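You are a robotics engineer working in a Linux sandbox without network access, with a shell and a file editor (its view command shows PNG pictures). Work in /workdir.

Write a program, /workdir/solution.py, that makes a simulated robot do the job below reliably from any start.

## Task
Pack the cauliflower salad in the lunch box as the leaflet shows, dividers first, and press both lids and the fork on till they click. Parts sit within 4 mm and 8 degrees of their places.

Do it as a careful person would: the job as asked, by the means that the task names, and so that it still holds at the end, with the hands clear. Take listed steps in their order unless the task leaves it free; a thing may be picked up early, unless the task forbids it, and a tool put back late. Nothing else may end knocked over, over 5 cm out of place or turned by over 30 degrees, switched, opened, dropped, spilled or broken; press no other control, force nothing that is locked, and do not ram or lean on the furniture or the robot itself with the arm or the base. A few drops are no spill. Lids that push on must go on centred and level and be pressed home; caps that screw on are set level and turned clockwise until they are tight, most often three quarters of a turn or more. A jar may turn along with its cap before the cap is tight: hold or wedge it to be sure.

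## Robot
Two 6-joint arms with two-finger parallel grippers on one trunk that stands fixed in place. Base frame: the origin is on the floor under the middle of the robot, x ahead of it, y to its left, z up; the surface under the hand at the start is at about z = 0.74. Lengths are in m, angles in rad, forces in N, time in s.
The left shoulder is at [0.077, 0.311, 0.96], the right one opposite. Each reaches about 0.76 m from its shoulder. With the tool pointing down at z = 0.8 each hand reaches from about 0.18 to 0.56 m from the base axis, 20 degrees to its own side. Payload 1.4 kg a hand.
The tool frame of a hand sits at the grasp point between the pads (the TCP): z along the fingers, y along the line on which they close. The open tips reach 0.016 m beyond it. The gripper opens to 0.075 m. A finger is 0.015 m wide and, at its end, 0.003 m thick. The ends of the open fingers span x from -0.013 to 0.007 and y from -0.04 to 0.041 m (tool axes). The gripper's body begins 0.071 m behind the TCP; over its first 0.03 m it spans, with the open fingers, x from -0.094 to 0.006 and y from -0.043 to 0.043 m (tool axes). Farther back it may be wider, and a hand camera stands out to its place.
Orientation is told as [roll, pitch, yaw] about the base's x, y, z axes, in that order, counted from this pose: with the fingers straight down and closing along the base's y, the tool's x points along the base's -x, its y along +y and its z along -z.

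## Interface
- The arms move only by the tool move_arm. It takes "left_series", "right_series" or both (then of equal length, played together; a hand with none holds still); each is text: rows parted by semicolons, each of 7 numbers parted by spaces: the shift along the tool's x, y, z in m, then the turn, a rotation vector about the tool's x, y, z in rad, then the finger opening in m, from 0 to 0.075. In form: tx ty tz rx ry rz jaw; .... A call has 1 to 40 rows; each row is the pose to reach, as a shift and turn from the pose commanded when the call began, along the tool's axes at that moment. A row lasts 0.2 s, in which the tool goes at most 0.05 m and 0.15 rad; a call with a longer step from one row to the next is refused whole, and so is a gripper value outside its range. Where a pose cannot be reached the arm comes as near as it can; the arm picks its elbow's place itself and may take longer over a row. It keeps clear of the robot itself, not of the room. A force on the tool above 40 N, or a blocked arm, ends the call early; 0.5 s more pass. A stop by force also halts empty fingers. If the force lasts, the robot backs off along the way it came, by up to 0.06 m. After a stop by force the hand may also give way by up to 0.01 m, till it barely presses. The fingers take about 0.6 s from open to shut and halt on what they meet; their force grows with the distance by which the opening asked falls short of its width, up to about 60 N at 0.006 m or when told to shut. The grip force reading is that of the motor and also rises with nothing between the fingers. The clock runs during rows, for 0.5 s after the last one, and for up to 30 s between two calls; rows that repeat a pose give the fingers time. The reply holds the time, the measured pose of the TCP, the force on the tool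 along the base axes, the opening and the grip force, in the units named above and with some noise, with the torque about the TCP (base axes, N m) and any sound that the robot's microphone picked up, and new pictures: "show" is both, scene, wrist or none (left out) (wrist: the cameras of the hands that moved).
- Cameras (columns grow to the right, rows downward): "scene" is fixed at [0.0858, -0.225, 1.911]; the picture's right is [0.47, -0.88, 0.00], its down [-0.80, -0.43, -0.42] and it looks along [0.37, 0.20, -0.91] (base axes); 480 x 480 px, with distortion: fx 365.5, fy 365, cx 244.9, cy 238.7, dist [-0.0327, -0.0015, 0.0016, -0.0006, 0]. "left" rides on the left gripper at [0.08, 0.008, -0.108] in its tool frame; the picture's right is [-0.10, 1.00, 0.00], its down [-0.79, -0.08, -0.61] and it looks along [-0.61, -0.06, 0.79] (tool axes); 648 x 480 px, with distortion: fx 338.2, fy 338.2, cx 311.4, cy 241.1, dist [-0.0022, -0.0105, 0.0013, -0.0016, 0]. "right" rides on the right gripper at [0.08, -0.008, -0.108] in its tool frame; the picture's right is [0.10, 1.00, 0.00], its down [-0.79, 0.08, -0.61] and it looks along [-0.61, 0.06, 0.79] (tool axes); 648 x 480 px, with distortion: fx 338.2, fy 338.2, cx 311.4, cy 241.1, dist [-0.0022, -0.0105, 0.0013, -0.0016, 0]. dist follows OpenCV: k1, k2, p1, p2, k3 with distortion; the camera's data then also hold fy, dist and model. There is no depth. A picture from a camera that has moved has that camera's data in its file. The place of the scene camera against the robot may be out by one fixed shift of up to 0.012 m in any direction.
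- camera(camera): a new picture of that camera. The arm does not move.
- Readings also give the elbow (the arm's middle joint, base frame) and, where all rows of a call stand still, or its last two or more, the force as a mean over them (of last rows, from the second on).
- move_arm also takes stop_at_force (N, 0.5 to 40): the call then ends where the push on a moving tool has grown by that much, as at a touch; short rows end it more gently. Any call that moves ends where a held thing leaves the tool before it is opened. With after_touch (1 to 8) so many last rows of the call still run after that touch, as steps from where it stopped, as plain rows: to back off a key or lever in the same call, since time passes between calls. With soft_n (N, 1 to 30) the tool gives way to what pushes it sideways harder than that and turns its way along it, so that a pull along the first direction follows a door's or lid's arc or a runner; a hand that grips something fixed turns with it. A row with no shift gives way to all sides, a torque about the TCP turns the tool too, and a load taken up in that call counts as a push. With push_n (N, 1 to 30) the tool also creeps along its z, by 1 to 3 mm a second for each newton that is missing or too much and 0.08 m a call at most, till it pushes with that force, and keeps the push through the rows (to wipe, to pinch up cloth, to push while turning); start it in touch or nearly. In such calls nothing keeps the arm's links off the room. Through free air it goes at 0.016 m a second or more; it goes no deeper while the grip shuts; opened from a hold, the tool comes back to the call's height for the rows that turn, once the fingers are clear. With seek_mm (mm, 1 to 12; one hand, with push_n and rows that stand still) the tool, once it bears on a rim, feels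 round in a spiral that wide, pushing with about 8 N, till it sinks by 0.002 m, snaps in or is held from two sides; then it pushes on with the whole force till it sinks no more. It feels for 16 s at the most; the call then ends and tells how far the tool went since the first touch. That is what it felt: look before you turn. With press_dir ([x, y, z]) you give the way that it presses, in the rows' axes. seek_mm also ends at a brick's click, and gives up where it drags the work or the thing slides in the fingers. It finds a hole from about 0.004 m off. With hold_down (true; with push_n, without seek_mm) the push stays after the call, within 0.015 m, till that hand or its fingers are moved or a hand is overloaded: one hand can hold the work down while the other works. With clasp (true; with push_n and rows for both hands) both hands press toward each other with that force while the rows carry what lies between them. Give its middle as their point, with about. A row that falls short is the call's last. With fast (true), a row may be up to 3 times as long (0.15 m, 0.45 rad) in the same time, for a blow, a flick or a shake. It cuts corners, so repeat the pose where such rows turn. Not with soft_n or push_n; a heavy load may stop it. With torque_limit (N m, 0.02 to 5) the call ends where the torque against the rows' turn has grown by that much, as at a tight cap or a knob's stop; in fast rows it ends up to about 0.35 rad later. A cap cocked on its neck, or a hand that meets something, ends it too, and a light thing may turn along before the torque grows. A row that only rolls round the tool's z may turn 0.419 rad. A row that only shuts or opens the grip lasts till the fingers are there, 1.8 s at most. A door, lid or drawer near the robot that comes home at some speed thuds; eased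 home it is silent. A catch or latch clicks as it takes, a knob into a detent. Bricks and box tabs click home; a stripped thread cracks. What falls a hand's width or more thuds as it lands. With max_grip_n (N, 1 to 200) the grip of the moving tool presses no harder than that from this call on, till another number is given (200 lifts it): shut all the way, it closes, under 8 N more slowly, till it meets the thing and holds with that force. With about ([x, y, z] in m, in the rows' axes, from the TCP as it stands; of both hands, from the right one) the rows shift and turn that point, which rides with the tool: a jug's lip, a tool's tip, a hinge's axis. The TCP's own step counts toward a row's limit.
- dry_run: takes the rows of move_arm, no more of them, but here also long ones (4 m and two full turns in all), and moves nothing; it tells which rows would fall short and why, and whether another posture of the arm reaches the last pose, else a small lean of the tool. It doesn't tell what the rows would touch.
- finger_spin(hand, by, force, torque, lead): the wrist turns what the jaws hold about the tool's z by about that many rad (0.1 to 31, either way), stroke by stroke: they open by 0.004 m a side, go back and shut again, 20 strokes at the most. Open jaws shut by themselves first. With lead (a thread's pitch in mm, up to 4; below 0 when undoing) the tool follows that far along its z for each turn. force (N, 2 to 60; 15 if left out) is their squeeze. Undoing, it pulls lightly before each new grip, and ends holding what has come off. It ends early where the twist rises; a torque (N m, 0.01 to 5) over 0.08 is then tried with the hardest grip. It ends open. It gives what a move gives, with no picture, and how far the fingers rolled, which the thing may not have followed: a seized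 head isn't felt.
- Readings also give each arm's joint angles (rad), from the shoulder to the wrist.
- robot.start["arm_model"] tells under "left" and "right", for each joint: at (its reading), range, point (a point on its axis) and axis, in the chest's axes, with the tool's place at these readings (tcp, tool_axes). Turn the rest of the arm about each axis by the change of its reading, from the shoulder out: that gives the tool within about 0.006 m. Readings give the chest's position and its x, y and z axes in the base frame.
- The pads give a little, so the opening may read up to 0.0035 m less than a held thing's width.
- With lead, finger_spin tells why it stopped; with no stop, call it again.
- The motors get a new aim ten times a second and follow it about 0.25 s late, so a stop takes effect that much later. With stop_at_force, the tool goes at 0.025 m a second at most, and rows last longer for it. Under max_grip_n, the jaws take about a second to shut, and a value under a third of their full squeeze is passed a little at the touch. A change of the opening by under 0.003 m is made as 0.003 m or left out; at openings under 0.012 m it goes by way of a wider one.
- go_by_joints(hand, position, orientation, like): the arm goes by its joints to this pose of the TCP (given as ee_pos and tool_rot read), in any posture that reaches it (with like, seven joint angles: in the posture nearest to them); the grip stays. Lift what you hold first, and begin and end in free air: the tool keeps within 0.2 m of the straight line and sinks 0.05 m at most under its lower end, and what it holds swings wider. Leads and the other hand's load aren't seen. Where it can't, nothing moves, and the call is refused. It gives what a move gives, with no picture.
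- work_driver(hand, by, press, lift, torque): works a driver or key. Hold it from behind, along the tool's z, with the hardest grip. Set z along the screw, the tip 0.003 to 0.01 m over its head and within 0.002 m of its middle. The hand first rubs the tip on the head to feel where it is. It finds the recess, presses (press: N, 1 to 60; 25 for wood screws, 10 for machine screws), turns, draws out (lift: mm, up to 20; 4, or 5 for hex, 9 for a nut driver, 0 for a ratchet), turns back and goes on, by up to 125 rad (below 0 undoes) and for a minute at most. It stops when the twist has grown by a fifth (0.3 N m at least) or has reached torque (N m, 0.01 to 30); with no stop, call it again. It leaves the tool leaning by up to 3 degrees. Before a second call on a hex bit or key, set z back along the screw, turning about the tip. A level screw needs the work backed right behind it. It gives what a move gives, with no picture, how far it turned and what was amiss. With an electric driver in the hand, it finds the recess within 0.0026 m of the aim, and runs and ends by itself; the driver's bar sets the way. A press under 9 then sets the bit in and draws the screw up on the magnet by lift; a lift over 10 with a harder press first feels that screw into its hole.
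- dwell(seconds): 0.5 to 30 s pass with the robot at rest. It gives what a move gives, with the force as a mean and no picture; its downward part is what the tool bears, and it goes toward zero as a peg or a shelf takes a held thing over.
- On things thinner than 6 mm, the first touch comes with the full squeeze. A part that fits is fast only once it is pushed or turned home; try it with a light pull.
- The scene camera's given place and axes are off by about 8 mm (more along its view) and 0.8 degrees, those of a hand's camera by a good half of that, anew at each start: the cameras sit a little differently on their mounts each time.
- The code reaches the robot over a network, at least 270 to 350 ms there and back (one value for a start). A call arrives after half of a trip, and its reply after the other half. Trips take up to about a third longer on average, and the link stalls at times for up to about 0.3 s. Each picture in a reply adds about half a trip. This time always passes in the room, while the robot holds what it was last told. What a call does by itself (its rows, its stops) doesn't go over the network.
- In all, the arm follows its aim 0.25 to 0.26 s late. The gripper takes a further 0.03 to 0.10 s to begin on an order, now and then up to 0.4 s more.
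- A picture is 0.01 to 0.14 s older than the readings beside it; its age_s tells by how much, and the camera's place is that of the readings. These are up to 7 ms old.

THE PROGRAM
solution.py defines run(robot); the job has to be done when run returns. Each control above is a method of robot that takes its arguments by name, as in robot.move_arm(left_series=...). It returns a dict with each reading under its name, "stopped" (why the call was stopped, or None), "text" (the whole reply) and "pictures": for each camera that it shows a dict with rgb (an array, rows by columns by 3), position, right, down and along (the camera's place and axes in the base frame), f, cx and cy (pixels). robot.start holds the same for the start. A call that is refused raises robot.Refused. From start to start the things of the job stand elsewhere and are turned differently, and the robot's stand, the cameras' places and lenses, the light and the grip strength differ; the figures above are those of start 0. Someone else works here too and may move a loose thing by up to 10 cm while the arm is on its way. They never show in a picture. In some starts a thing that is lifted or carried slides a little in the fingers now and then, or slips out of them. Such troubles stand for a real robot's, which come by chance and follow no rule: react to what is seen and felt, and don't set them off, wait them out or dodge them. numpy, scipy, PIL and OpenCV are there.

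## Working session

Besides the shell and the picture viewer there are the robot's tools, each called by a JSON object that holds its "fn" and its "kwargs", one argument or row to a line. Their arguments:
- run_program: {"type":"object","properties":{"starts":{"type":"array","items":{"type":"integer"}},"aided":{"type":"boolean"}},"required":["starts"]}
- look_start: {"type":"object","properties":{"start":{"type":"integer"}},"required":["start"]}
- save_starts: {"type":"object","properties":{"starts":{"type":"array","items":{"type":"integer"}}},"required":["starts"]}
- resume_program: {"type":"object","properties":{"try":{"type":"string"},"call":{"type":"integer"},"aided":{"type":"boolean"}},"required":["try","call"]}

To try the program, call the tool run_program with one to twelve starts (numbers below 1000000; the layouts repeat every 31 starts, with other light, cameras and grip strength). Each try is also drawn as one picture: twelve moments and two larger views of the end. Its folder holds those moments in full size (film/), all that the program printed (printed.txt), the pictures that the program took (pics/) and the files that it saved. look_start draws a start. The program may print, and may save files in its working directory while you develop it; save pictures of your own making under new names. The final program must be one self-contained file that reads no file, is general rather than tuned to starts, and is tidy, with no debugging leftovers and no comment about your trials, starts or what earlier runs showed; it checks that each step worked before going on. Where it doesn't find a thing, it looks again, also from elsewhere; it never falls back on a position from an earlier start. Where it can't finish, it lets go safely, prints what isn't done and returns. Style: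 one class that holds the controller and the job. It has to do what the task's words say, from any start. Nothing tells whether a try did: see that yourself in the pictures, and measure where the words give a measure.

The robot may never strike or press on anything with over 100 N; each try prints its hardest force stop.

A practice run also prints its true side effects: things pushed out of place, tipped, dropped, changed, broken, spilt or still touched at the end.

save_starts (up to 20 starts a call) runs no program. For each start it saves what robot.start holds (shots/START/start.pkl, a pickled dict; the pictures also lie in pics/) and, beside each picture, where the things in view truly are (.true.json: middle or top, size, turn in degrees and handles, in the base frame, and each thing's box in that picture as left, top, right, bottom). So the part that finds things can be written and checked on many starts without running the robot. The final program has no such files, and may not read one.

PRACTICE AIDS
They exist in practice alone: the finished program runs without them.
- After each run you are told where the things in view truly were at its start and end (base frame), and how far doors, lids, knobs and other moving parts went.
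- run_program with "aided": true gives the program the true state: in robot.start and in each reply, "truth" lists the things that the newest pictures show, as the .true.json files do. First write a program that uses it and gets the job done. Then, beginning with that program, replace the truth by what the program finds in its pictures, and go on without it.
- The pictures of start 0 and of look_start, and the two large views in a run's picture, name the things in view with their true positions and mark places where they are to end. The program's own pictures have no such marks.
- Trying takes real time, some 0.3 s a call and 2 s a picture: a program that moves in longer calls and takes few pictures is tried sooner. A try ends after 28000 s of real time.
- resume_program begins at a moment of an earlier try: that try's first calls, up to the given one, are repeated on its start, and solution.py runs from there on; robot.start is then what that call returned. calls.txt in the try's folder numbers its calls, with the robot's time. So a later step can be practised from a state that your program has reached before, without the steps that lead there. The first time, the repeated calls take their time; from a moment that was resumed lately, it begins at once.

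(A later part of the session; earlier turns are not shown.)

{"fn": "run_program", "kwargs": {
  "starts": [171,162,169,158,165,160,167,155],
  "aided": true
}}

```text
start 171: the program ran to its end; ended at 1407 s after 623 calls; force stops 0; side effects: lunch divider on the floor; picture: runs/049_start171/film.png
truly, at the start (base frame, m): lunch box middle [0.583, -0.034, 0.765], turned -87.0 degrees; divider middle [0.477, -0.309, 0.767], turned -78.0 degrees; divider middle [0.52, -0.299, 0.767], turned -78.0 degrees; raw floret middle [0.494, 0.479, 0.757], turned -144.0 degrees; raw floret middle [0.708, 0.233, 0.765], turned -11.0 degrees; raw floret middle [0.724, 0.383, 0.765], turned 4.0 degrees; raw floret middle [0.437, 0.087, 0.757], turned 60.0 degrees; raw floret middle [0.648, 0.307, 0.765], turned 98.0 degrees; raw floret middle [0.552, 0.294, 0.765], turned 163.0 degrees; cucumber chunk middle [0.57, 0.134, 0.752], turned -22.0 degrees; cucumber chunk middle [0.515, 0.409, 0.756], turned 178.0 degrees; cucumber chunk middle [0.653, 0.129, 0.752], turned -10.0 degrees; sweet corn cup middle [0.486, 0.183, 0.759], turned -87.0 degrees; dressing pot middle [0.446, 0.262, 0.758], turned 18.0 degrees; dressing pot lid middle [0.44, 0.386, 0.746], turned 124.0 degrees; lunch box lid middle [0.673, -0.415, 0.754], turned -89.0 degrees
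truly, at the end (base frame, m): lunch box middle [0.571, -0.006, 0.765], turned -79.0 degrees; divider middle [0.569, 0.005, 0.766], turned 11.0 degrees; divider middle [0.211, -0.318, 0.001], turned -77.0 degrees; raw floret middle [0.494, 0.479, 0.757], turned -144.0 degrees; raw floret middle [0.708, 0.233, 0.765], turned -11.0 degrees; raw floret middle [0.724, 0.383, 0.765], turned 4.0 degrees; raw floret middle [0.437, 0.087, 0.757], turned 60.0 degrees; raw floret middle [0.648, 0.307, 0.765], turned 98.0 degrees; raw floret middle [0.552, 0.294, 0.765], turned 163.0 degrees; cucumber chunk middle [0.57, 0.135, 0.752], turned -22.0 degrees; cucumber chunk middle [0.515, 0.409, 0.756], turned 178.0 degrees; cucumber chunk middle [0.653, 0.131, 0.752], turned -8.0 degrees; sweet corn cup middle [0.486, 0.183, 0.759], turned -87.0 degrees; dressing pot middle [0.446, 0.262, 0.758], turned 18.0 degrees; dressing pot lid middle [0.44, 0.386, 0.746], turned 124.0 degrees; lunch box lid middle [0.673, -0.415, 0.754], turned -89.0 degrees
 t0/0')]
541   studied [0.22] est[-2.1, -19.8, 20.4] t9 TRUE[0.1, 57.2, 0.0] t0
541 NO PLAN divider [ 0.488 -0.037  0.745] 0.0
541 STUDY divider [ 0.488 -0.037]
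547   admit [('divide', 0.88)] []
547   admit [('divide', 0.44), ('divide', 0.46), ('divide', 0.37), ('divide', 0.41), ('divide', 0.31), ('divide', 0.16), ('divide', 0.46), ('divide', 0.29), ('divide', 0.16), ('divide', 0.29), ('divide', 0.17), ('divide', 0.27), ('divide', 0.22), ('divide', 0.16)] []
547 SURVEY
567   admit [('divide', 0.26), ('divide', 0.58), ('divide', 0.18), ('divide', 0.22), ('divide', 0.3), ('divide', 0.26), ('divide', 0.34), ('divide', 0.22), ('divide', 0.21), ('divide', 0.32), ('divide', 0.19), ('divide', 0.25), ('divide', 0.29), ('divide', 0.19), ('divide', 0.16), ('divide', 0.25), ('divide', 0.28), ('divide', 0.19), ('divide', 0.2), ('divide', 0.16), ('divide', 0.15), ('divide', 0.39), ('divide', 0.2), ('divide', 0.22)] [('divider', 'e[-24.1, -6.2, 2.1] t5/0')]
567   missing [] unsure ['cucumber chunk', 'floret', 'divider']
567   studied [0.22] e[-80.9, -41.7, 0.6] t0/0
567 STUDY divider [ 0.546 -0.003]
573   studied [0.71, 0.66] est[-20.1, -0.8, 0.2] t0 TRUE[0.0, -0.3, 0.0] t0
573 NO PLAN divider [0.549 0.003 0.744] 0.0
573 STUDY divider [0.549 0.003]
580   studied [0.72] est[-14.2, -0.0, 1.5] t0 TRUE[0.1, -0.3, 0.0] t0
580 NO PLAN divider [0.556 0.004 0.746] 0.0
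580 STUDY divider [0.556 0.004]
586   studied [0.84] est[-6.9, -0.2, 1.2] t0 TRUE[0.1, -0.3, 0.0] t0
586 NO PLAN divider [0.563 0.005 0.745] 0.0
586 STUDY divider [0.563 0.005]
592   studied [0.88] est[-4.8, -0.3, 1.0] t0 TRUE[0.1, -0.3, 0.0] t0
592 NO PLAN divider [0.565 0.006 0.745] 0.0
592 STUDY divider [0.565 0.006]
598   studied [0.91] est[-5.0, -0.3, 0.9] t0 TRUE[0.1, -0.3, 0.0] t0
598 NO PLAN divider [0.564 0.006 0.745] 0.0
598 STUDY divider [0.564 0.006]
604   studied [0.88] est[-5.1, -0.3, 1.0] t0 TRUE[0.1, -0.3, 0.0] t0
604 NO PLAN divider [0.564 0.006 0.745] 0.0
604 STUDY divider [0.564 0.006]
610   studied [0.87] est[-5.0, -0.1, 1.2] t0 TRUE[0.1, -0.3, 0.0] t0
610 NO PLAN divider [0.565 0.006 0.745] 0.0
610 STUDY divider [0.565 0.006]
616   studied [0.88] est[-4.9, -0.3, 0.9] t0 TRUE[0.0, -0.3, 0.0] t0
616 NO PLAN divider [0.564 0.006 0.745] 0.0
616 STUDY divider [0.564 0.006]
622   studied [0.88] est[-4.8, -0.2, 1.1] t0 TRUE[0.1, -0.3, 0.0] t0
Stopped: a divider is not in its place
Not done: divider, floret, cucumber chunk, corn cup, dressing pot, dressing pot lid, lunch box lid, fork
623 END 1338 97

start 162: the program ran to its end; ended at 2610 s after 1190 calls; force stops 0; side effects: none; picture: runs/049_start162/film.png
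truly, at the start (base frame, m): lunch box middle [0.553, 0.072, 0.765], turned -90.0 degrees; divider middle [0.412, -0.215, 0.767], turned -103.0 degrees; divider middle [0.455, -0.224, 0.767], turned -103.0 degrees; raw floret middle [0.522, 0.484, 0.765], turned -90.0 degrees; raw floret middle [0.704, 0.39, 0.765], turned 101.0 degrees; raw floret middle [0.673, 0.483, 0.765], turned 4.0 degrees; raw floret middle [0.442, 0.569, 0.757], turned 85.0 degrees; raw floret middle [0.591, 0.583, 0.757], turned -68.0 degrees; raw floret middle [0.48, 0.232, 0.757], turned -24.0 degrees; cucumber chunk middle [0.497, 0.418, 0.76], turned -10.0 degrees; cucumber chunk middle [0.462, 0.502, 0.752], turned 157.0 degrees; cucumber chunk middle [0.593, 0.255, 0.752], turned -61.0 degrees; sweet corn cup middle [0.402, 0.234, 0.759], turned 11.0 degrees; dressing pot middle [0.423, 0.397, 0.758], turned 93.0 degrees; dressing pot lid middle [0.362, 0.516, 0.746], turned -149.0 degrees; lunch box lid middle [0.642, -0.276, 0.754], turned -89.0 degrees
truly, at the end (base frame, m): lunch box middle [0.556, 0.066, 0.765], turned -94.0 degrees; divider middle [0.558, 0.077, 0.766], turned 176.0 degrees; divider middle [0.554, 0.02, 0.766], turned -4.0 degrees; raw floret middle [0.511, 0.158, 0.761], turned -127.0 degrees; raw floret middle [0.609, 0.103, 0.761], turned 27.0 degrees; raw floret middle [0.507, 0.109, 0.761], turned 1.0 degrees; raw floret middle [0.561, 0.154, 0.761], turned -85.0 degrees; raw floret middle [0.561, 0.105, 0.761], turned 164.0 degrees; raw floret middle [0.612, 0.15, 0.761], turned -11.0 degrees; cucumber chunk middle [0.507, 0.052, 0.756], turned 2.0 degrees; cucumber chunk middle [0.556, 0.048, 0.756], turned 123.0 degrees; cucumber chunk middle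 [0.606, 0.045, 0.756], turned -65.0 degrees; sweet corn cup middle [0.513, -0.012, 0.763], turned 53.0 degrees; dressing pot middle [0.591, -0.017, 0.762], turned -30.0 degrees; dressing pot lid middle [0.591, -0.017, 0.778], turned -169.0 degrees; lunch box lid middle [0.556, 0.066, 0.797], turned -94.0 degrees
 est[-1.5, -2.4, -0.4] t0 TRUE[-1.4, -2.0, 0.3] t0
1091   confirm floret 3 sc0.93 seen0.79 d [-0.3, -0.0, 0.0] est[-0.2, -0.4, 0.2] t0 TRUE[0.3, 0.7, 0.3] t0
1091   confirm floret 3 sc0.96 seen1.00 d [-0.5, 0.1, 0.0] est[-1.6, 1.0, 0.3] t0 TRUE[-1.4, 0.9, 0.3] t0
1091   confirm floret 3 sc0.95 seen1.00 d [-0.7, -0.0, 0.0] est[-1.8, -1.8, 0.2] t0 TRUE[-0.5, -1.1, 0.3] t0
1091   confirm floret 3 sc0.93 seen1.00 d [-0.8, -0.1, 0.1] est[0.5, 0.1, 0.3] t0 TRUE[1.5, -0.1, 0.3] t0
1091 DONE floret
1091 INSPECT 3
1097   confirm cucumber 3 sc0.87 seen0.79 d [0.7, 0.0, -0.5] est[0.5, -0.8, -0.5] t0 TRUE[0.3, -0.5, -0.0] t0
1097   confirm cucumber 3 sc0.85 seen0.72 d [0.2, 0.1, 0.0] est[2.3, -0.1, 0.2] t1 TRUE[2.0, -0.0, -0.0] t0
1097   confirm cucumber 3 sc0.81 seen0.81 d [0.4, 0.1, -0.2] est[1.1, -0.5, -0.2] t1 TRUE[0.1, 0.2, -0.0] t0
1097 DONE cucumber chunk
1097 PICK lunch box lid [ 0.653 -0.275] right cost3.6 direct
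1100   confirm lunch bo 1 sc0.89 seen0.68 d [-6.5, -1.1, -3.4] e[4.4, 0.0, -2.1] t0/0
1110   down [0.2, 0.1, -1.3] [-0.1, -0.6, 0.0] att [2.0, 45.0, 0.0] F [-0.0, -0.0, 3.0]
1114   grip sc0.57 seen0.64 w 59.8 d [-0.3, 0.1, 1.3] [-0.0, 0.0, 0.0] e[3.2, 0.1, -1.1] t1/2
1124   down [0.1, -0.4, 2.8] [-0.1, 0.2, -0.1] att [-3.0, 45.0, -0.0] F [1.0, 3.0, 4.0]
1124   let go est[0.1, -0.4, 3.7] t0 F [1.0, 3.0, 4.0]
1126 PRESS lunch box lid
1130   covered
1130   confirm lunch bo 1 sc0.94 seen0.71 d [-1.3, 0.0, 0.1] est[-1.3, -0.0, 0.1] t0 TRUE[-0.1, 1.0, 2.5] t0
1134   down [-0.2, -0.5, 1.6] [0.0, -0.0, 0.2] att [-4.0, 34.0, -0.0] F [-1.0, 1.0, 4.0]
   ! 1139 move_arm ['heard: snap']
1141   pressed 16 True
1141 DONE lunch box lid
1141 PICK fork [0.399 0.084] left cost0.7 direct
1143   confirm fork 1 sc0.93 seen0.82 d [-0.6, 1.3, -0.5] 
1154   down [-1.7, 2.6, -1.5] [0.4, 0.3, -0.0] att [-124.0, -22.0, -0.0] F [1.0, -1.0, 2.0]
1159   grip sc0.95 seen0.41 w 13.3 d [-0.6, 0.0, 2.7] [0.0, -0.0, 0.1] 
1165   down [0.0, -0.8, 1.6] [-0.1, 0.1, -0.2] att [83.0, -22.0, -9.0] F [-9.0, 0.0, 1.0]
1165   let go est[-1.1, -0.8, 3.7] t7 F [-9.0, 0.0, 1.0]
1167 INSPECT 1
1174   confirm fork 3 sc0.76 seen0.80 d [0.3, -0.2, 1.1] est[0.2, -0.1, 1.1] t0
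1174 PRESS fork
1177   confirm fork 1 sc0.83 seen0.67 d [-0.3, 0.1, 0.1] est[-0.1, -0.1, 1.3] t0
1185   down [-0.6, 0.3, 1.6] [-0.6, -0.1, -0.3] att [-18.0, 32.0, 0.0] F [2.0, -1.0, 5.0]
   ! 1187 move_arm ['heard: snap']
1189   pressed 7 True
1189 DONE fork
The lunch box is packed and shut, with the fork on it.
1190 END 2228 90

start 169: the program ran to its end; ended at 1796 s after 767 calls; force stops 0; side effects: none; picture: runs/049_start169/film.png
truly, at the start (base frame, m): lunch box middle [0.536, -0.075, 0.765], turned -81.0 degrees; divider middle [0.415, -0.371, 0.767], turned -111.0 degrees; divider middle [0.456, -0.387, 0.767], turned -111.0 degrees; raw floret middle [0.522, 0.333, 0.765], turned -90.0 degrees; raw floret middle [0.598, 0.185, 0.765], turned 148.0 degrees; raw floret middle [0.534, 0.423, 0.757], turned 25.0 degrees; raw floret middle [0.534, 0.234, 0.765], turned -87.0 degrees; raw floret middle [0.598, 0.257, 0.765], turned 98.0 degrees; raw floret middle [0.57, 0.099, 0.757], turned -4.0 degrees; cucumber chunk middle [0.389, 0.055, 0.752], turned -144.0 degrees; cucumber chunk middle [0.642, 0.4, 0.752], turned -117.0 degrees; cucumber chunk middle [0.677, 0.234, 0.76], turned -44.0 degrees; sweet corn cup middle [0.424, 0.156, 0.759], turned 22.0 degrees; dressing pot middle [0.405, 0.285, 0.758], turned -11.0 degrees; dressing pot lid middle [0.402, 0.367, 0.746], turned 161.0 degrees; lunch box lid middle [0.615, -0.466, 0.754], turned -95.0 degrees
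truly, at the end (base frame, m): lunch box middle [0.538, -0.075, 0.765], turned -81.0 degrees; divider middle [0.536, -0.065, 0.766], turned -171.0 degrees; divider middle [0.545, -0.12, 0.766], turned -171.0 degrees; raw floret middle [0.524, 0.011, 0.761], turned -80.0 degrees; raw floret middle [0.582, -0.03, 0.761], turned 65.0 degrees; raw floret middle [0.531, -0.037, 0.761], turned 19.0 degrees; raw floret middle [0.475, 0.005, 0.761], turned -108.0 degrees; raw floret middle [0.483, -0.045, 0.761], turned 14.0 degrees; raw floret middle [0.573, 0.021, 0.761], turned -26.0 degrees; cucumber chunk middle [0.591, -0.084, 0.756], turned 164.0 degrees; cucumber chunk middle [0.54, -0.092, 0.756], turned 162.0 degrees; cucumber chunk middle [0.491, -0.1, 0.756], turned -79.0 degrees; sweet corn cup middle [0.512, -0.161, 0.763], turned 106.0 degrees; dressing pot middle [0.589, -0.15, 0.762], turned 28.0 degrees; dressing pot lid middle [0.589, -0.15, 0.778], turned -160.0 degrees; lunch box lid middle [0.538, -0.075, 0.797], turned -81.0 degrees
0 TRUE[1.6, -0.2, 0.3] t0
639 DONE floret
639 INSPECT 3
645   confirm cucumber 3 sc0.89 seen0.71 d [0.1, -0.0, -0.2] est[0.4, -0.1, -0.2] t0 TRUE[-0.1, -0.1, -0.0] t0
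645   confirm cucumber 3 sc0.87 seen0.85 d [0.2, 0.2, -0.5] est[1.3, -0.3, 0.1] t0 TRUE[0.6, 0.0, -0.0] t0
645   confirm cucumber 3 sc0.81 seen0.87 d [0.3, 0.1, -0.4] est[0.4, 0.4, -0.1] t1 TRUE[-0.7, 0.1, -0.0] t0
645 DONE cucumber chunk
645 PICK lunch box lid [ 0.618 -0.466] right cost0.5 direct
647   confirm lunch bo 1 sc0.94 seen0.75 d [-0.7, -1.5, -0.4] e[2.6, -1.9, -1.3] t0/0
654   down [0.5, -0.2, 1.7] [-0.2, -0.2, -0.0] att [-5.0, 30.0, -0.0] F [0.0, 0.0, 3.0]
658   grip sc0.71 seen0.52 w 59.8 d [0.5, 0.2, -0.1] [0.0, 0.3, -0.0] e[2.0, 0.3, -1.3] t2/2
673   down [0.1, 1.1, 6.4] [-0.1, -0.4, 0.2] att [9.0, 30.0, 0.0] F [-3.0, -1.0, 4.0]
679   grip sc0.86 seen0.52 w 59.8 d [0.6, 0.0, -0.3] [0.1, 1.1, 0.1] e[2.2, -0.7, -0.5] t0/1
681   down [-1.2, -0.0, -1.0] [-0.1, 0.0, -0.0] att [9.0, 31.0, 0.0] F [1.0, 1.0, 3.0]
681   let go est[-1.2, 0.2, -0.0] t0 F [1.0, 1.0, 3.0]
683 PRESS lunch box lid
686   covered
686   confirm lunch bo 1 sc0.94 seen0.75 d [-1.5, 0.4, -0.6] est[-1.4, 0.7, -0.6] t0 TRUE[-0.2, -1.0, 2.5] t0
695   down [-0.6, -0.5, 2.6] [0.7, -0.1, 0.2] att [9.0, 23.0, 0.0] F [2.0, 1.0, 5.0]
   ! 700 move_arm ['heard: snap']
702   pressed 16 True
702 DONE lunch box lid
702 PICK fork [ 0.403 -0.07 ] right cost1.0 direct
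704   confirm fork 1 sc0.92 seen0.96 d [-1.2, 0.2, 0.1] 
712   down [0.2, -0.0, 0.2] [-0.3, 0.2, -0.1] att [94.0, -7.0, -0.0] F [-1.0, -1.0, 2.0]
717   grip sc0.77 seen0.32 w 13.3 d [-0.1, -0.1, 0.5] [-0.0, -0.1, 0.1] 
736   down [3.4, 0.5, 2.4] [0.8, -0.5, 0.1] att [-79.0, -8.0, 8.0] F [4.0, 1.0, 6.0]
738   grip sc0.72 seen0.30 w 13.3 d [-0.1, 0.1, -0.2] [-0.0, -0.3, 0.0] 
740   grip sc0.71 seen0.29 w 13.3 d [-0.1, 0.0, -0.1] [-0.0, -0.3, 0.0] 
743   grip sc0.68 seen0.29 w 13.3 d [-0.0, 0.0, -0.1] [-0.0, -0.2, 0.0] 
744   down [0.6, -0.1, 2.1] [0.3, 0.0, -0.0] att [-79.0, -8.0, 8.0] F [-3.0, -1.0, 2.0]
744   let go est[-0.3, -0.1, 3.7] t8 F [-3.0, -1.0, 2.0]
746 INSPECT 1
752   confirm fork 3 sc0.76 seen0.80 d [0.9, 0.6, 0.2] est[0.9, 0.5, 0.2] t1
752 PRESS fork
755   confirm fork 1 sc0.75 seen0.80 d [0.2, -0.1, -0.1] est[1.0, 0.3, 0.1] t1
761   down [0.1, -0.0, 2.9] [-1.4, -1.0, -0.5] att [26.0, 23.0, 0.0] F [-1.0, -1.0, 6.0]
   ! 764 move_arm ['heard: snap']
766   pressed 10 True
766 DONE fork
The lunch box is packed and shut, with the fork on it.
767 END 1372 56

start 158: the program ran to its end; ended at 2528 s after 1023 calls; force stops 0; side effects: none; picture: runs/049_start158/film.png
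truly, at the start (base frame, m): lunch box middle [0.439, -0.107, 0.765], turned -96.0 degrees; divider middle [0.311, -0.358, 0.767], turned -91.0 degrees; divider middle [0.355, -0.358, 0.767], turned -91.0 degrees; raw floret middle [0.422, 0.333, 0.765], turned -90.0 degrees; raw floret middle [0.476, 0.169, 0.765], turned 92.0 degrees; raw floret middle [0.574, 0.333, 0.765], turned 4.0 degrees; raw floret middle [0.595, 0.216, 0.765], turned 97.0 degrees; raw floret middle [0.498, 0.257, 0.765], turned 98.0 degrees; raw floret middle [0.48, 0.073, 0.757], turned -132.0 degrees; cucumber chunk middle [0.297, 0.024, 0.752], turned -170.0 degrees; cucumber chunk middle [0.329, 0.419, 0.752], turned -144.0 degrees; cucumber chunk middle [0.545, 0.421, 0.752], turned -3.0 degrees; sweet corn cup middle [0.309, 0.114, 0.759], turned -125.0 degrees; dressing pot middle [0.318, 0.207, 0.758], turned -103.0 degrees; dressing pot lid middle [0.319, 0.282, 0.746], turned 93.0 degrees; lunch box lid middle [0.522, -0.444, 0.754], turned -92.0 degrees
truly, at the end (base frame, m): lunch box middle [0.44, -0.106, 0.765], turned -97.0 degrees; divider middle [0.434, -0.152, 0.766], turned 173.0 degrees; divider middle [0.441, -0.096, 0.766], turned 173.0 degrees; raw floret middle [0.45, -0.018, 0.761], turned 180.0 degrees; raw floret middle [0.494, -0.075, 0.761], turned -35.0 degrees; raw floret middle [0.444, -0.068, 0.761], turned -62.0 degrees; raw floret middle [0.401, -0.011, 0.761], turned -178.0 degrees; raw floret middle [0.395, -0.061, 0.761], turned 77.0 degrees; raw floret middle [0.503, -0.026, 0.761], turned 135.0 degrees; cucumber chunk middle [0.486, -0.129, 0.756], turned -146.0 degrees; cucumber chunk middle [0.439, -0.124, 0.756], turned 89.0 degrees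; cucumber chunk middle [0.389, -0.117, 0.756], turned 158.0 degrees; sweet corn cup middle [0.392, -0.182, 0.763], turned -177.0 degrees; dressing pot middle [0.469, -0.191, 0.762], turned -79.0 degrees; dressing pot lid middle [0.43, -0.18, 0.77], turned 80.0 degrees; lunch box lid middle [0.522, -0.444, 0.754], turned -92.0 degrees
rk', 0.23), ('fork', 0.26)] [('lunch box lid', 'e[-0.1, -1.4, -0.1] t0/0'), ('fork', ''), ('dressing pot lid', 'e[9.2, -7.7, -19.8] t0/90')]
896   missing [] unsure []
896   studied [0.07, 0.0, 0.2, 0.21, 0.22, 0.26, 0.25, 0.0, 0.0, 0.0, 0.0, 0.0] est[-30.5, -0.3, -28.4] t0 TRUE[-40.1, 6.4, -8.0] t90
896 NO PLAN dressing pot lid [ 0.439 -0.188  0.744] 0.0
896 STUDY dressing pot lid [ 0.439 -0.188]
902   admit [] []
902   admit [('dressi', 0.24)] []
902 SURVEY
922   admit [('lunch ', 1.0), ('lunch ', 0.2), ('lunch ', 0.2), ('lunch ', 0.2), ('lunch ', 0.23), ('lunch ', 0.23), ('fork', 0.87), ('fork', 0.41), ('fork', 0.26), ('fork', 0.16), ('fork', 0.18)] [('lunch box lid', 'e[-0.0, -1.6, -1.9] t0/0'), ('fork', '')]
922   admit [('dressi', 0.3), ('dressi', 0.27)] []
942   admit [('lunch ', 0.97), ('lunch ', 0.24), ('lunch ', 0.17), ('lunch ', 0.27), ('fork', 0.89), ('fork', 0.27), ('fork', 0.38), ('fork', 0.21), ('fork', 0.3)] [('lunch box lid', 'e[0.5, -1.0, -2.1] t0/0'), ('fork', '')]
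942   admit [('dressi', 0.24), ('dressi', 0.17)] []
962   admit [('dressi', 0.2), ('lunch ', 0.84), ('lunch ', 0.21), ('lunch ', 0.21), ('lunch ', 0.26), ('fork', 0.93), ('fork', 0.35), ('fork', 0.35), ('fork', 0.17), ('fork', 0.26)] [('lunch box lid', 'e[-0.1, -1.4, -0.3] t0/0'), ('fork', '')]
962   admit [('dressi', 0.25), ('dressi', 0.18)] []
962   missing [('dressing pot lid', 1)] unsure []
962   studied [0.09] est[-30.5, -0.4, -28.6] t0 TRUE[-40.1, 6.4, -8.0] t90
962 SURVEY
982   admit [('lunch ', 1.0), ('lunch ', 0.25), ('lunch ', 0.23), ('lunch ', 0.25), ('lunch ', 0.24), ('lunch ', 0.22), ('fork', 0.89), ('fork', 0.42), ('fork', 0.24), ('fork', 0.22), ('fork', 0.22)] [('lunch box lid', 'e[-0.0, -1.9, -1.7] t0/0'), ('fork', '')]
982   admit [('dressi', 0.29), ('dressi', 0.27)] []
1002   admit [('lunch ', 0.97), ('lunch ', 0.28), ('lunch ', 0.21), ('fork', 0.91), ('fork', 0.26), ('fork', 0.39), ('fork', 0.19), ('fork', 0.28)] [('lunch box lid', 'e[0.7, -1.1, -2.1] t0/0'), ('fork', '')]
1002   admit [('dressi', 0.24), ('dressi', 0.17)] []
1022   admit [('dressi', 0.18), ('lunch ', 0.87), ('lunch ', 0.27), ('lunch ', 0.17), ('lunch ', 0.27), ('fork', 0.93), ('fork', 0.32), ('fork', 0.36), ('fork', 0.29)] [('lunch box lid', 'e[0.1, -1.6, -0.7] t0/0'), ('fork', '')]
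1022   admit [('dressi', 0.26), ('dressi', 0.17)] []
1022   missing [('dressing pot lid', 1)] unsure []
Stopped: a dressing pot lid was not found
Not done: dressing pot lid, lunch box lid, fork
1023 END 1926 183

start 165: the program ran to its end; ended at 2135 s after 887 calls; force stops 0; side effects: none; picture: runs/049_start165/film.png
truly, at the start (base frame, m): lunch box middle [0.49, -0.019, 0.765], turned -93.0 degrees; divider middle [0.354, -0.301, 0.767], turned -67.0 degrees; divider middle [0.395, -0.284, 0.767], turned -67.0 degrees; raw floret middle [0.389, 0.271, 0.757], turned 76.0 degrees; raw floret middle [0.416, 0.228, 0.755], turned -13.0 degrees; raw floret middle [0.624, 0.383, 0.765], turned 4.0 degrees; raw floret middle [0.472, 0.307, 0.765], turned 51.0 degrees; raw floret middle [0.548, 0.307, 0.765], turned 98.0 degrees; raw floret middle [0.62, 0.473, 0.757], turned 87.0 degrees; cucumber chunk middle [0.544, 0.456, 0.752], turned 53.0 degrees; cucumber chunk middle [0.563, 0.206, 0.76], turned 75.0 degrees; cucumber chunk middle [0.344, 0.091, 0.752], turned 21.0 degrees; sweet corn cup middle [0.355, 0.175, 0.759], turned -83.0 degrees; dressing pot middle [0.323, 0.271, 0.758], turned 10.0 degrees; dressing pot lid middle [0.377, 0.397, 0.746], turned 102.0 degrees; lunch box lid middle [0.587, -0.412, 0.754], turned -92.0 degrees
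truly, at the end (base frame, m): lunch box middle [0.493, -0.018, 0.765], turned -93.0 degrees; divider middle [0.491, -0.064, 0.766], turned -3.0 degrees; divider middle [0.494, -0.007, 0.766], turned -3.0 degrees; raw floret middle [0.546, 0.019, 0.761], turned 30.0 degrees; raw floret middle [0.548, 0.07, 0.761], turned -91.0 degrees; raw floret middle [0.498, 0.072, 0.761], turned -73.0 degrees; raw floret middle [0.448, 0.072, 0.761], turned -43.0 degrees; raw floret middle [0.444, 0.023, 0.761], turned 37.0 degrees; raw floret middle [0.495, 0.019, 0.761], turned -22.0 degrees; cucumber chunk middle [0.442, -0.032, 0.756], turned -19.0 degrees; cucumber chunk middle [0.545, -0.037, 0.756], turned 109.0 degrees; sweet corn cup middle [0.45, -0.096, 0.763], turned -26.0 degrees; dressing pot lid middle [0.527, -0.101, 0.778], turned -110.0 degrees; lunch box lid middle [0.493, -0.018, 0.797], turned -93.0 degrees; picnic fork middle [0.493, -0.023, 0.812], turned -93.0 degrees; divider rack middle [0.375, -0.293, 0.748], turned -67.0 degrees
3 sc0.96 seen1.00 d [-0.0, 0.0, -0.0] est[-0.3, -2.2, 0.2] t0 TRUE[-1.1, -2.3, 0.3] t0
781   confirm floret 3 sc0.91 seen0.90 d [-0.0, 0.1, 0.1] est[-0.0, -1.1, 0.2] t0 TRUE[-0.3, -1.1, 0.3] t0
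781   confirm floret 3 sc0.92 seen0.92 d [-0.1, 0.0, -0.0] est[0.6, -2.3, 0.1] t0 TRUE[-0.1, -2.1, 0.3] t0
781   confirm floret 3 sc0.95 seen0.93 d [0.1, 0.0, 0.1] est[-1.7, 0.9, 0.1] t0 TRUE[-1.2, 1.8, 0.3] t0
781   confirm floret 3 sc0.96 seen1.00 d [-0.2, 0.0, 0.2] est[-0.7, 0.7, 0.4] t0 TRUE[-0.2, 0.7, 0.3] t0
781 DONE floret
781 INSPECT 3
788   confirm cucumber 3 sc0.83 seen0.93 d [0.1, 0.0, -0.1] est[-0.1, -0.3, -0.2] t1 TRUE[-1.0, 0.1, -0.0] t0
788   confirm cucumber 3 sc0.85 seen0.88 d [0.1, 0.1, -0.1] est[0.9, -0.1, -0.1] t1 TRUE[-0.1, 0.2, -0.0] t0
788   confirm cucumber 3 sc0.81 seen0.73 d [0.1, 0.0, -0.1] est[1.2, 0.4, -0.1] t0 TRUE[1.0, 1.2, -0.0] t0
788 DONE cucumber chunk
788 PICK lunch box lid [ 0.588 -0.414] right cost0.1 direct
790   confirm lunch bo 1 sc0.95 seen0.74 d [0.3, 0.4, -0.7] e[1.0, -1.6, -1.1] t0/0
800   down [-0.9, 0.3, -0.5] [-0.4, 0.3, 0.5] att [-1.0, 22.0, -0.0] F [-9.0, 2.0, 1.0]
804   grip sc0.96 seen0.51 w 59.8 d [0.6, 0.3, -0.2] [-0.1, 0.1, 0.4] e[1.4, -0.1, -1.2] t1/1
809   down [-0.8, 1.0, -0.6] [-0.4, -0.2, 0.2] att [-3.0, 22.0, -0.0] F [1.0, 1.0, 5.0]
809   let go est[-0.7, 0.8, 0.4] t0 F [1.0, 1.0, 5.0]
811 PRESS lunch box lid
814   covered
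814   confirm lunch bo 1 sc0.91 seen0.74 d [0.7, -0.2, 0.9] est[0.7, -0.2, 0.9] t0 TRUE[-0.1, 1.0, 2.5] t0
821   down [1.0, 0.4, 1.9] [0.3, -0.3, 0.2] att [-4.0, 23.0, 0.0] F [-4.0, -2.0, 4.0]
   ! 827 move_arm ['heard: snap']
829   pressed 19 True
829 DONE lunch box lid
829 PICK fork [ 0.331 -0.025] left cost1.2 direct
832   confirm fork 1 sc0.92 seen0.96 d [-0.8, -0.8, 0.0] 
840   down [-0.7, 0.8, -0.1] [0.7, -0.3, 0.4] att [-90.0, 7.0, 0.0] F [0.0, -0.0, 3.0]
844   grip sc0.34 seen0.44 w 13.2 d [-0.2, -0.1, -0.5] [-0.0, -0.4, -0.1] 
861   down [0.5, -1.1, 0.7] [-0.1, -0.3, -0.1] att [-95.0, 6.0, 12.0] F [8.0, -5.0, 0.0]
861   let go est[-0.8, -1.1, 3.1] t12 F [8.0, -5.0, 0.0]
863 INSPECT 1
870   confirm fork 3 sc0.81 seen0.82 d [0.6, -2.6, 0.8] est[0.7, -2.5, 0.8] t1
870 PRESS fork
873   confirm fork 1 sc0.74 seen0.84 d [0.2, -0.2, -0.4] est[0.9, -2.8, 0.4] t1
879   down [-1.4, -0.9, 3.5] [0.6, -0.1, 0.0] att [13.0, 23.0, -0.0] F [1.0, 2.0, 8.0]
   ! 884 move_arm ['heard: snap']
886   pressed 16 True
886 DONE fork
The lunch box is packed and shut, with the fork on it.
887 END 1616 67

start 160: the program ran to its end; ended at 2015 s after 817 calls; force stops 0; side effects: none; picture: runs/049_start160/film.png
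truly, at the start (base frame, m): lunch box middle [0.445, -0.113, 0.765], turned -89.0 degrees; divider middle [0.304, -0.335, 0.767], turned -80.0 degrees; divider middle [0.347, -0.328, 0.767], turned -80.0 degrees; raw floret middle [0.434, 0.432, 0.757], turned -111.0 degrees; raw floret middle [0.485, 0.097, 0.757], turned -22.0 degrees; raw floret middle [0.567, 0.428, 0.757], turned -31.0 degrees; raw floret middle [0.585, 0.348, 0.765], turned 93.0 degrees; raw floret middle [0.498, 0.257, 0.765], turned 98.0 degrees; raw floret middle [0.605, 0.267, 0.765], turned -140.0 degrees; cucumber chunk middle [0.401, 0.219, 0.76], turned -81.0 degrees; cucumber chunk middle [0.32, 0.434, 0.752], turned -177.0 degrees; cucumber chunk middle [0.4, 0.064, 0.752], turned 63.0 degrees; sweet corn cup middle [0.309, 0.003, 0.759], turned -121.0 degrees; dressing pot middle [0.318, 0.221, 0.758], turned -123.0 degrees; dressing pot lid middle [0.323, 0.321, 0.746], turned -53.0 degrees; lunch box lid middle [0.51, -0.488, 0.754], turned 80.0 degrees
truly, at the end (base frame, m): lunch box middle [0.448, -0.11, 0.765], turned -89.0 degrees; divider middle [0.448, -0.157, 0.766], turned -179.0 degrees; divider middle [0.447, -0.1, 0.766], turned -179.0 degrees; raw floret middle [0.447, -0.022, 0.761], turned 158.0 degrees; raw floret middle [0.497, -0.02, 0.761], turned 8.0 degrees; raw floret middle [0.447, -0.072, 0.761], turned -121.0 degrees; raw floret middle [0.396, -0.071, 0.761], turned -57.0 degrees; raw floret middle [0.496, -0.071, 0.761], turned -50.0 degrees; raw floret middle [0.396, -0.024, 0.761], turned 10.0 degrees; cucumber chunk middle [0.398, -0.128, 0.756], turned -96.0 degrees; cucumber chunk middle [0.447, -0.128, 0.756], turned -146.0 degrees;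 cucumber chunk middle [0.498, -0.128, 0.756], turned 150.0 degrees; sweet corn cup middle [0.41, -0.192, 0.763], turned 89.0 degrees; dressing pot middle [0.488, -0.192, 0.762], turned 116.0 degrees; dressing pot lid middle [0.488, -0.192, 0.778], turned 7.0 degrees; lunch box lid middle [0.448, -0.11, 0.797], turned 91.0 degrees
  confirm floret 3 sc0.91 seen0.97 d [0.0, 0.0, -0.1] est[0.8, 0.5, -0.2] t0 TRUE[0.2, 1.0, 0.3] t0
715   confirm floret 3 sc0.94 seen0.91 d [0.0, -0.0, -0.0] est[0.7, -1.4, -0.1] t0 TRUE[0.4, -1.0, 0.3] t0
715   confirm floret 3 sc0.97 seen1.00 d [-0.0, -0.0, 0.0] est[-0.3, -0.6, 0.1] t0 TRUE[-0.6, -0.2, 0.3] t0
715   confirm floret 3 sc0.97 seen0.88 d [-0.1, -0.0, 0.1] est[-2.1, -0.8, 0.2] t0 TRUE[-1.8, 0.5, 0.3] t0
715 DONE floret
715 INSPECT 3
721   confirm cucumber 3 sc0.84 seen0.95 d [0.2, 0.1, -0.1] est[-0.3, -0.5, -0.0] t1 TRUE[-0.1, 0.2, -0.0] t0
721   confirm cucumber 3 sc0.85 seen0.74 d [0.2, 0.1, -0.3] est[-0.9, -0.6, -0.4] t0 TRUE[-1.1, -0.2, -0.0] t0
721   confirm cucumber 3 sc0.89 seen0.87 d [0.1, 0.3, -0.2] est[1.0, 0.8, 0.1] t0 TRUE[0.9, 0.6, -0.0] t0
721 DONE cucumber chunk
721 PICK lunch box lid [ 0.509 -0.49 ] right cost0.0 direct
723   confirm lunch bo 1 sc0.96 seen0.74 d [0.1, -0.6, -1.0] e[-0.7, -2.9, -0.3] t0/0
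730   down [-1.1, 0.7, -0.4] [-0.1, 0.7, -0.1] att [-10.0, 7.0, -0.0] F [-1.0, 0.0, 2.0]
734   grip sc0.96 seen0.50 w 59.8 d [1.0, 0.1, 2.9] [-0.0, -0.1, -0.0] e[0.6, 1.3, -1.6] t0/0
738   box sh0.36 seen0.24 d [-0.2, -0.9, -0.6] 0.1 z -0.4 e [0.4, 0.8]
739   down [0.2, -0.2, 0.9] [0.1, 0.1, 0.0] att [0.0, 7.0, 0.0] F [0.0, -1.0, 1.0]
739   let go est[0.1, -0.1, 1.9] t0 F [0.0, -1.0, 1.0]
741 PRESS lunch box lid
744   covered
744   confirm lunch bo 1 sc0.96 seen0.73 d [0.8, -0.9, -0.0] est[0.8, -0.9, -0.0] t0 TRUE[0.0, 0.0, 2.5] t0
752   down [1.4, 0.7, 2.0] [-0.4, -0.2, -0.3] att [0.0, 6.0, 0.0] F [-0.0, 0.0, 5.0]
   ! 758 move_arm ['heard: snap']
760   pressed 19 True
760 DONE lunch box lid
760 PICK fork [ 0.309 -0.159] right cost0.3 direct
762   confirm fork 1 sc1.00 seen0.52 d [-0.1, -0.2, -0.2] 
773   down [-0.5, -0.3, -0.2] [-1.2, 0.0, -0.1] att [81.0, 0.0, 0.0] F [3.0, 2.0, -3.0]
777   grip sc1.00 seen0.38 w 13.2 d [-0.4, 0.4, 0.2] [-0.0, 0.3, 0.1] e[-0.4, -1.0, -1.8] t0/1
788   down [1.0, 0.4, 0.3] [-0.2, -0.0, 0.1] att [90.0, -0.0, 0.0] F [-6.0, -4.0, 1.0]
788   let go est[1.2, 0.4, 1.5] t0 F [-6.0, -4.0, 1.0]
790 INSPECT 1
796   confirm fork 3 sc0.83 seen0.79 d [1.0, 0.5, -0.2] est[0.8, 0.5, -0.2] t2
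796 PRESS fork
799   confirm fork 1 sc0.86 seen0.80 d [0.2, -0.4, -0.2] est[0.9, 0.0, -0.4] t3
808   down [-1.6, -0.5, 3.9] [-0.9, 0.4, 0.3] att [16.0, 6.0, 0.0] F [4.0, 2.0, 7.0]
   ! 814 move_arm ['heard: snap']
816   pressed 19 True
816 DONE fork
The lunch box is packed and shut, with the fork on it.
817 END 1530 56

start 167: the program ran to its end; ended at 1590 s after 677 calls; force stops 0; side effects: none; picture: runs/049_start167/film.png
truly, at the start (base frame, m): lunch box middle [0.503, 0.072, 0.765], turned -90.0 degrees; divider middle [0.393, -0.151, 0.767], turned -109.0 degrees; divider middle [0.435, -0.166, 0.767], turned -109.0 degrees; raw floret middle [0.472, 0.483, 0.765], turned -90.0 degrees; raw floret middle [0.452, 0.374, 0.765], turned -42.0 degrees; raw floret middle [0.355, 0.565, 0.757], turned -150.0 degrees; raw floret middle [0.529, 0.584, 0.757], turned 92.0 degrees; raw floret middle [0.636, 0.57, 0.757], turned -59.0 degrees; raw floret middle [0.622, 0.368, 0.765], turned 58.0 degrees; cucumber chunk middle [0.499, 0.232, 0.752], turned -168.0 degrees; cucumber chunk middle [0.551, 0.357, 0.76], turned -29.0 degrees; cucumber chunk middle [0.631, 0.476, 0.76], turned 100.0 degrees; sweet corn cup middle [0.404, 0.241, 0.759], turned 175.0 degrees; dressing pot middle [0.366, 0.32, 0.758], turned -65.0 degrees; dressing pot lid middle [0.369, 0.451, 0.746], turned 117.0 degrees; lunch box lid middle [0.583, -0.282, 0.754], turned -97.0 degrees
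truly, at the end (base frame, m): lunch box middle [0.501, 0.072, 0.765], turned -89.0 degrees; divider middle [0.502, 0.026, 0.766], turned -179.0 degrees; divider middle [0.502, 0.083, 0.766], turned -179.0 degrees; raw floret middle [0.45, 0.159, 0.761], turned 179.0 degrees; raw floret middle [0.55, 0.16, 0.761], turned -38.0 degrees; raw floret middle [0.501, 0.159, 0.761], turned 121.0 degrees; raw floret middle [0.45, 0.111, 0.761], turned -55.0 degrees; raw floret middle [0.5, 0.112, 0.761], turned -161.0 degrees; raw floret middle [0.55, 0.112, 0.761], turned -15.0 degrees; cucumber chunk middle [0.551, 0.055, 0.756], turned 43.0 degrees; cucumber chunk middle [0.452, 0.054, 0.756], turned -119.0 degrees; cucumber chunk middle [0.501, 0.055, 0.756], turned -4.0 degrees; sweet corn cup middle [0.463, -0.01, 0.763], turned 23.0 degrees; dressing pot lid middle [0.542, -0.009, 0.778], turned 27.0 degrees; lunch box lid middle [0.501, 0.072, 0.797], turned -89.0 degrees; picnic fork middle [0.501, 0.066, 0.812], turned -89.0 degrees
t0
550   confirm floret 3 sc0.92 seen0.89 d [-0.1, 0.1, 0.0] est[0.2, 0.8, 0.0] t0 TRUE[-0.3, 1.6, 0.3] t0
550 DONE floret
550 INSPECT 3
556   confirm cucumber 3 sc0.82 seen0.94 d [-0.0, -0.0, 0.0] est[-0.0, 0.8, 0.5] t1 TRUE[-0.2, 1.2, -0.0] t0
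556   confirm cucumber 3 sc0.85 seen0.82 d [-0.1, -0.0, 0.1] est[1.8, 0.2, 0.7] t0 TRUE[0.8, 0.8, -0.0] t0
556   confirm cucumber 3 sc0.85 seen0.89 d [0.0, -0.0, -0.1] est[-1.4, 0.0, 0.3] t0 TRUE[-1.2, 0.6, -0.0] t0
556 DONE cucumber chunk
556 PICK lunch box lid [ 0.583 -0.284] right cost1.9 direct
559   confirm lunch bo 1 sc0.94 seen0.74 d [1.6, -0.2, -0.8] e[2.0, -2.2, -0.7] t0/0
566   down [1.4, 0.3, 1.4] [-0.2, -0.3, 0.6] att [-6.0, 37.0, -0.0] F [0.0, 0.0, 3.0]
570   grip sc0.58 seen0.56 w 59.9 d [0.1, 0.3, 0.3] [-0.2, -0.6, 0.4] e[3.5, -2.3, -1.2] t0/1
591   down [0.7, -0.1, 2.4] [0.1, -0.3, -0.1] att [1.0, 37.0, -0.0] F [-5.0, -4.0, 1.0]
591   let go est[0.8, -0.0, 3.4] t0 F [-5.0, -4.0, 1.0]
593 PRESS lunch box lid
597   covered
597   confirm lunch bo 1 sc0.94 seen0.72 d [-0.3, 0.7, 1.1] est[-0.3, 0.7, 1.1] t0 TRUE[0.0, 0.0, 2.5] t0
604   down [-0.4, -0.1, 2.3] [0.6, -0.3, -0.1] att [0.0, 17.0, 0.0] F [-2.0, 1.0, 5.0]
   ! 609 move_arm ['heard: snap']
611   pressed 16 True
611 DONE lunch box lid
611 PICK fork [0.361 0.12 ] right cost4.6 [0.33 0.06]
614   confirm fork 1 sc0.92 seen0.96 d [-3.4, -0.2, 0.6] 
621   down [-1.1, -0.3, 0.6] [0.6, 0.9, 0.1] att [118.0, 7.0, -0.0] F [-0.0, -0.0, 2.0]
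625   grip sc0.59 seen0.43 w 13.3 d [0.0, -0.1, -0.4] [0.0, -0.5, 0.2] 
633   down [2.0, 1.3, 0.3] [-0.1, -0.1, -0.1] att [90.0, 8.0, -0.0] F [-4.0, -4.0, 2.0]
636   confirm fork 1 sc0.92 seen0.95 d [2.5, 0.3, -0.4] 
636 PICK fork [0.331 0.06 ] left cost0.3 direct
639   confirm fork 1 sc1.00 seen0.60 d [-1.4, 0.9, -0.3] 
645   down [0.2, -0.4, 0.1] [-0.5, -0.4, -0.4] att [-91.0, -7.0, -0.0] F [0.0, -1.0, 2.0]
650   grip sc1.00 seen0.38 w 13.3 d [-0.6, -0.4, 1.3] [0.0, 0.2, -0.1] 
655   down [-0.3, 0.3, 0.1] [0.0, 0.0, 0.2] att [91.0, -7.0, 0.0] F [0.0, 0.0, 3.0]
655   let go est[-0.1, 0.3, 1.0] t0 F [0.0, 0.0, 3.0]
657 INSPECT 1
664   confirm fork 3 sc0.79 seen0.86 d [0.5, 0.2, 1.1] est[0.3, 0.3, 1.1] t1
664 PRESS fork
667   confirm fork 1 sc0.79 seen0.75 d [0.0, -0.1, -0.2] est[0.3, 0.3, 0.9] t1
672   down [-1.3, 0.9, 3.5] [-0.5, 0.2, 0.6] att [-29.0, 17.0, 0.0] F [2.0, -1.0, 7.0]
   ! 674 move_arm ['heard: snap']
676   pressed 7 True
676 DONE fork
The lunch box is packed and shut, with the fork on it.
677 END 1226 53

start 155: the program ran to its end; ended at 2060 s after 868 calls; force stops 0; side effects: none; picture: runs/049_start155/film.png
truly, at the start (base frame, m): lunch box middle [0.498, -0.164, 0.765], turned -95.0 degrees; divider middle [0.393, -0.415, 0.767], turned -89.0 degrees; divider middle [0.437, -0.414, 0.767], turned -89.0 degrees; raw floret middle [0.479, 0.011, 0.757], turned 40.0 degrees; raw floret middle [0.44, 0.287, 0.765], turned -91.0 degrees; raw floret middle [0.376, 0.167, 0.757], turned -109.0 degrees; raw floret middle [0.499, 0.384, 0.757], turned 34.0 degrees; raw floret middle [0.548, 0.207, 0.765], turned 98.0 degrees; raw floret middle [0.38, 0.013, 0.757], turned -163.0 degrees; cucumber chunk middle [0.639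, 0.375, 0.752], turned -89.0 degrees; cucumber chunk middle [0.668, 0.284, 0.759], turned -31.0 degrees; cucumber chunk middle [0.624, 0.131, 0.76], turned -28.0 degrees; sweet corn cup middle [0.362, 0.094, 0.759], turned 11.0 degrees; dressing pot middle [0.349, 0.385, 0.758], turned -80.0 degrees; dressing pot lid middle [0.367, 0.252, 0.746], turned -86.0 degrees; lunch box lid middle [0.584, -0.487, 0.754], turned -90.0 degrees
truly, at the end (base frame, m): lunch box middle [0.495, -0.162, 0.765], turned -95.0 degrees; divider middle [0.491, -0.208, 0.766], turned -5.0 degrees; divider middle [0.497, -0.152, 0.766], turned -5.0 degrees; raw floret middle [0.556, -0.078, 0.761], turned 79.0 degrees; raw floret middle [0.504, -0.076, 0.761], turned -94.0 degrees; raw floret middle [0.452, -0.07, 0.761], turned -10.0 degrees; cucumber chunk middle [0.496, -0.181, 0.756], turned -5.0 degrees; cucumber chunk middle [0.444, -0.176, 0.756], turned 55.0 degrees; cucumber chunk middle [0.546, -0.185, 0.756], turned 117.0 degrees; sweet corn cup middle [0.449, -0.239, 0.763], turned 96.0 degrees; dressing pot middle [0.527, -0.247, 0.762], turned -175.0 degrees; dressing pot lid middle [0.527, -0.247, 0.778], turned -76.0 degrees; lunch box lid middle [0.495, -0.162, 0.797], turned -95.0 degrees; picnic fork middle [0.495, -0.168, 0.812], turned -95.0 degrees; divider rack middle [0.416, -0.415, 0.748], turned -89.0 degrees; thin pole middle [0.398, -0.805, 0.796], turned -90.0 degrees
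ret 3 sc0.98 seen0.93 d [-0.0, 0.0, 0.1] est[-1.8, 0.0, 0.2] t0 TRUE[-0.5, 0.6, 0.3] t0
774   confirm floret 3 sc0.93 seen1.00 d [0.0, 0.0, -0.1] est[-0.0, -0.1, -0.1] t0 TRUE[0.4, -0.0, 0.3] t0
774   confirm floret 3 sc0.91 seen0.84 d [-0.0, 0.1, -0.1] est[-0.6, -0.3, -0.1] t0 TRUE[0.1, 0.2, 0.3] t0
774   confirm floret 3 sc0.92 seen0.90 d [0.0, 0.1, -0.0] est[-0.6, -1.1, -0.0] t0 TRUE[-0.4, -0.6, 0.3] t0
774   confirm floret 3 sc0.98 seen1.00 d [-0.0, -0.1, 0.0] est[-0.0, -2.2, 0.0] t0 TRUE[0.8, -0.8, 0.3] t0
774 DONE floret
774 INSPECT 3
780   confirm cucumber 3 sc0.85 seen0.95 d [0.2, 0.1, -0.2] est[2.2, -0.3, -0.2] t1 TRUE[2.6, 0.4, -0.0] t0
780   confirm cucumber 3 sc0.86 seen0.82 d [0.2, 0.1, -0.3] est[1.3, -0.1, -0.5] t0 TRUE[1.8, -0.0, -0.0] t0
780   confirm cucumber 3 sc0.89 seen0.88 d [0.2, 0.2, -0.3] est[1.6, -0.6, -0.1] t0 TRUE[1.4, -0.4, -0.0] t0
780 DONE cucumber chunk
780 PICK lunch box lid [ 0.585 -0.49 ] right cost0.5 direct
782   confirm lunch bo 1 sc0.95 seen0.75 d [-1.5, -0.7, -0.7] e[-0.7, -3.2, -1.2] t0/0
791   down [-2.1, 1.3, -1.7] [0.5, 0.2, 0.4] att [0.0, 30.0, -0.0] F [-3.0, 2.0, 3.0]
795   grip sc0.90 seen0.58 w 59.8 d [-1.0, -0.3, 0.5] [0.2, 0.1, 0.0] e[1.6, -1.5, -1.6] t1/1
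804   down [0.2, -0.7, 0.0] [0.0, -0.0, 0.2] att [-5.0, 30.0, 0.0] F [0.0, -0.0, 3.0]
804   let go est[0.3, -0.6, 1.0] t0 F [0.0, -0.0, 3.0]
806 PRESS lunch box lid
809   covered
809   confirm lunch bo 1 sc0.95 seen0.74 d [0.6, 0.1, 0.6] est[0.6, 0.2, 0.6] t0 TRUE[1.0, 0.1, 2.5] t0
815   down [1.9, 0.2, 2.5] [-0.3, -0.3, -0.5] att [-5.0, 11.0, 0.0] F [-3.0, -1.0, 3.0]
   ! 820 move_arm ['heard: snap']
822   pressed 16 True
822 DONE lunch box lid
822 PICK fork [ 0.37  -0.183] right cost0.5 direct
824   confirm fork 1 sc1.00 seen0.50 d [-0.7, 0.0, -0.8] 
834   down [-0.9, -0.2, 0.4] [0.1, 0.2, 0.3] att [84.0, 15.0, 0.0] F [0.0, -0.0, 3.0]
838   grip sc0.92 seen0.52 w 13.4 d [0.6, -0.2, 1.3] [-0.1, -0.7, -0.1] 
847   down [-0.6, -0.1, 1.6] [0.2, 0.0, 0.1] att [85.0, 14.0, -0.0] F [-0.0, -0.0, 3.0]
847   let go est[-0.5, -0.1, 2.4] t0 F [-0.0, -0.0, 3.0]
849 INSPECT 1
855   confirm fork 3 sc0.84 seen0.80 d [1.0, 0.2, 0.0] est[0.8, 0.3, 0.0] t2
855 PRESS fork
858   confirm fork 1 sc0.76 seen0.79 d [0.0, -0.5, 0.1] est[0.8, -0.3, 0.1] t2
863   down [-0.3, -0.1, 3.4] [-1.9, -1.0, -0.5] att [11.0, 11.0, 0.0] F [6.0, 1.0, 9.0]
   ! 865 move_arm ['heard: snap']
867   pressed 7 True
867 DONE fork
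The lunch box is packed and shut, with the fork on it.
868 END 1545 67
```

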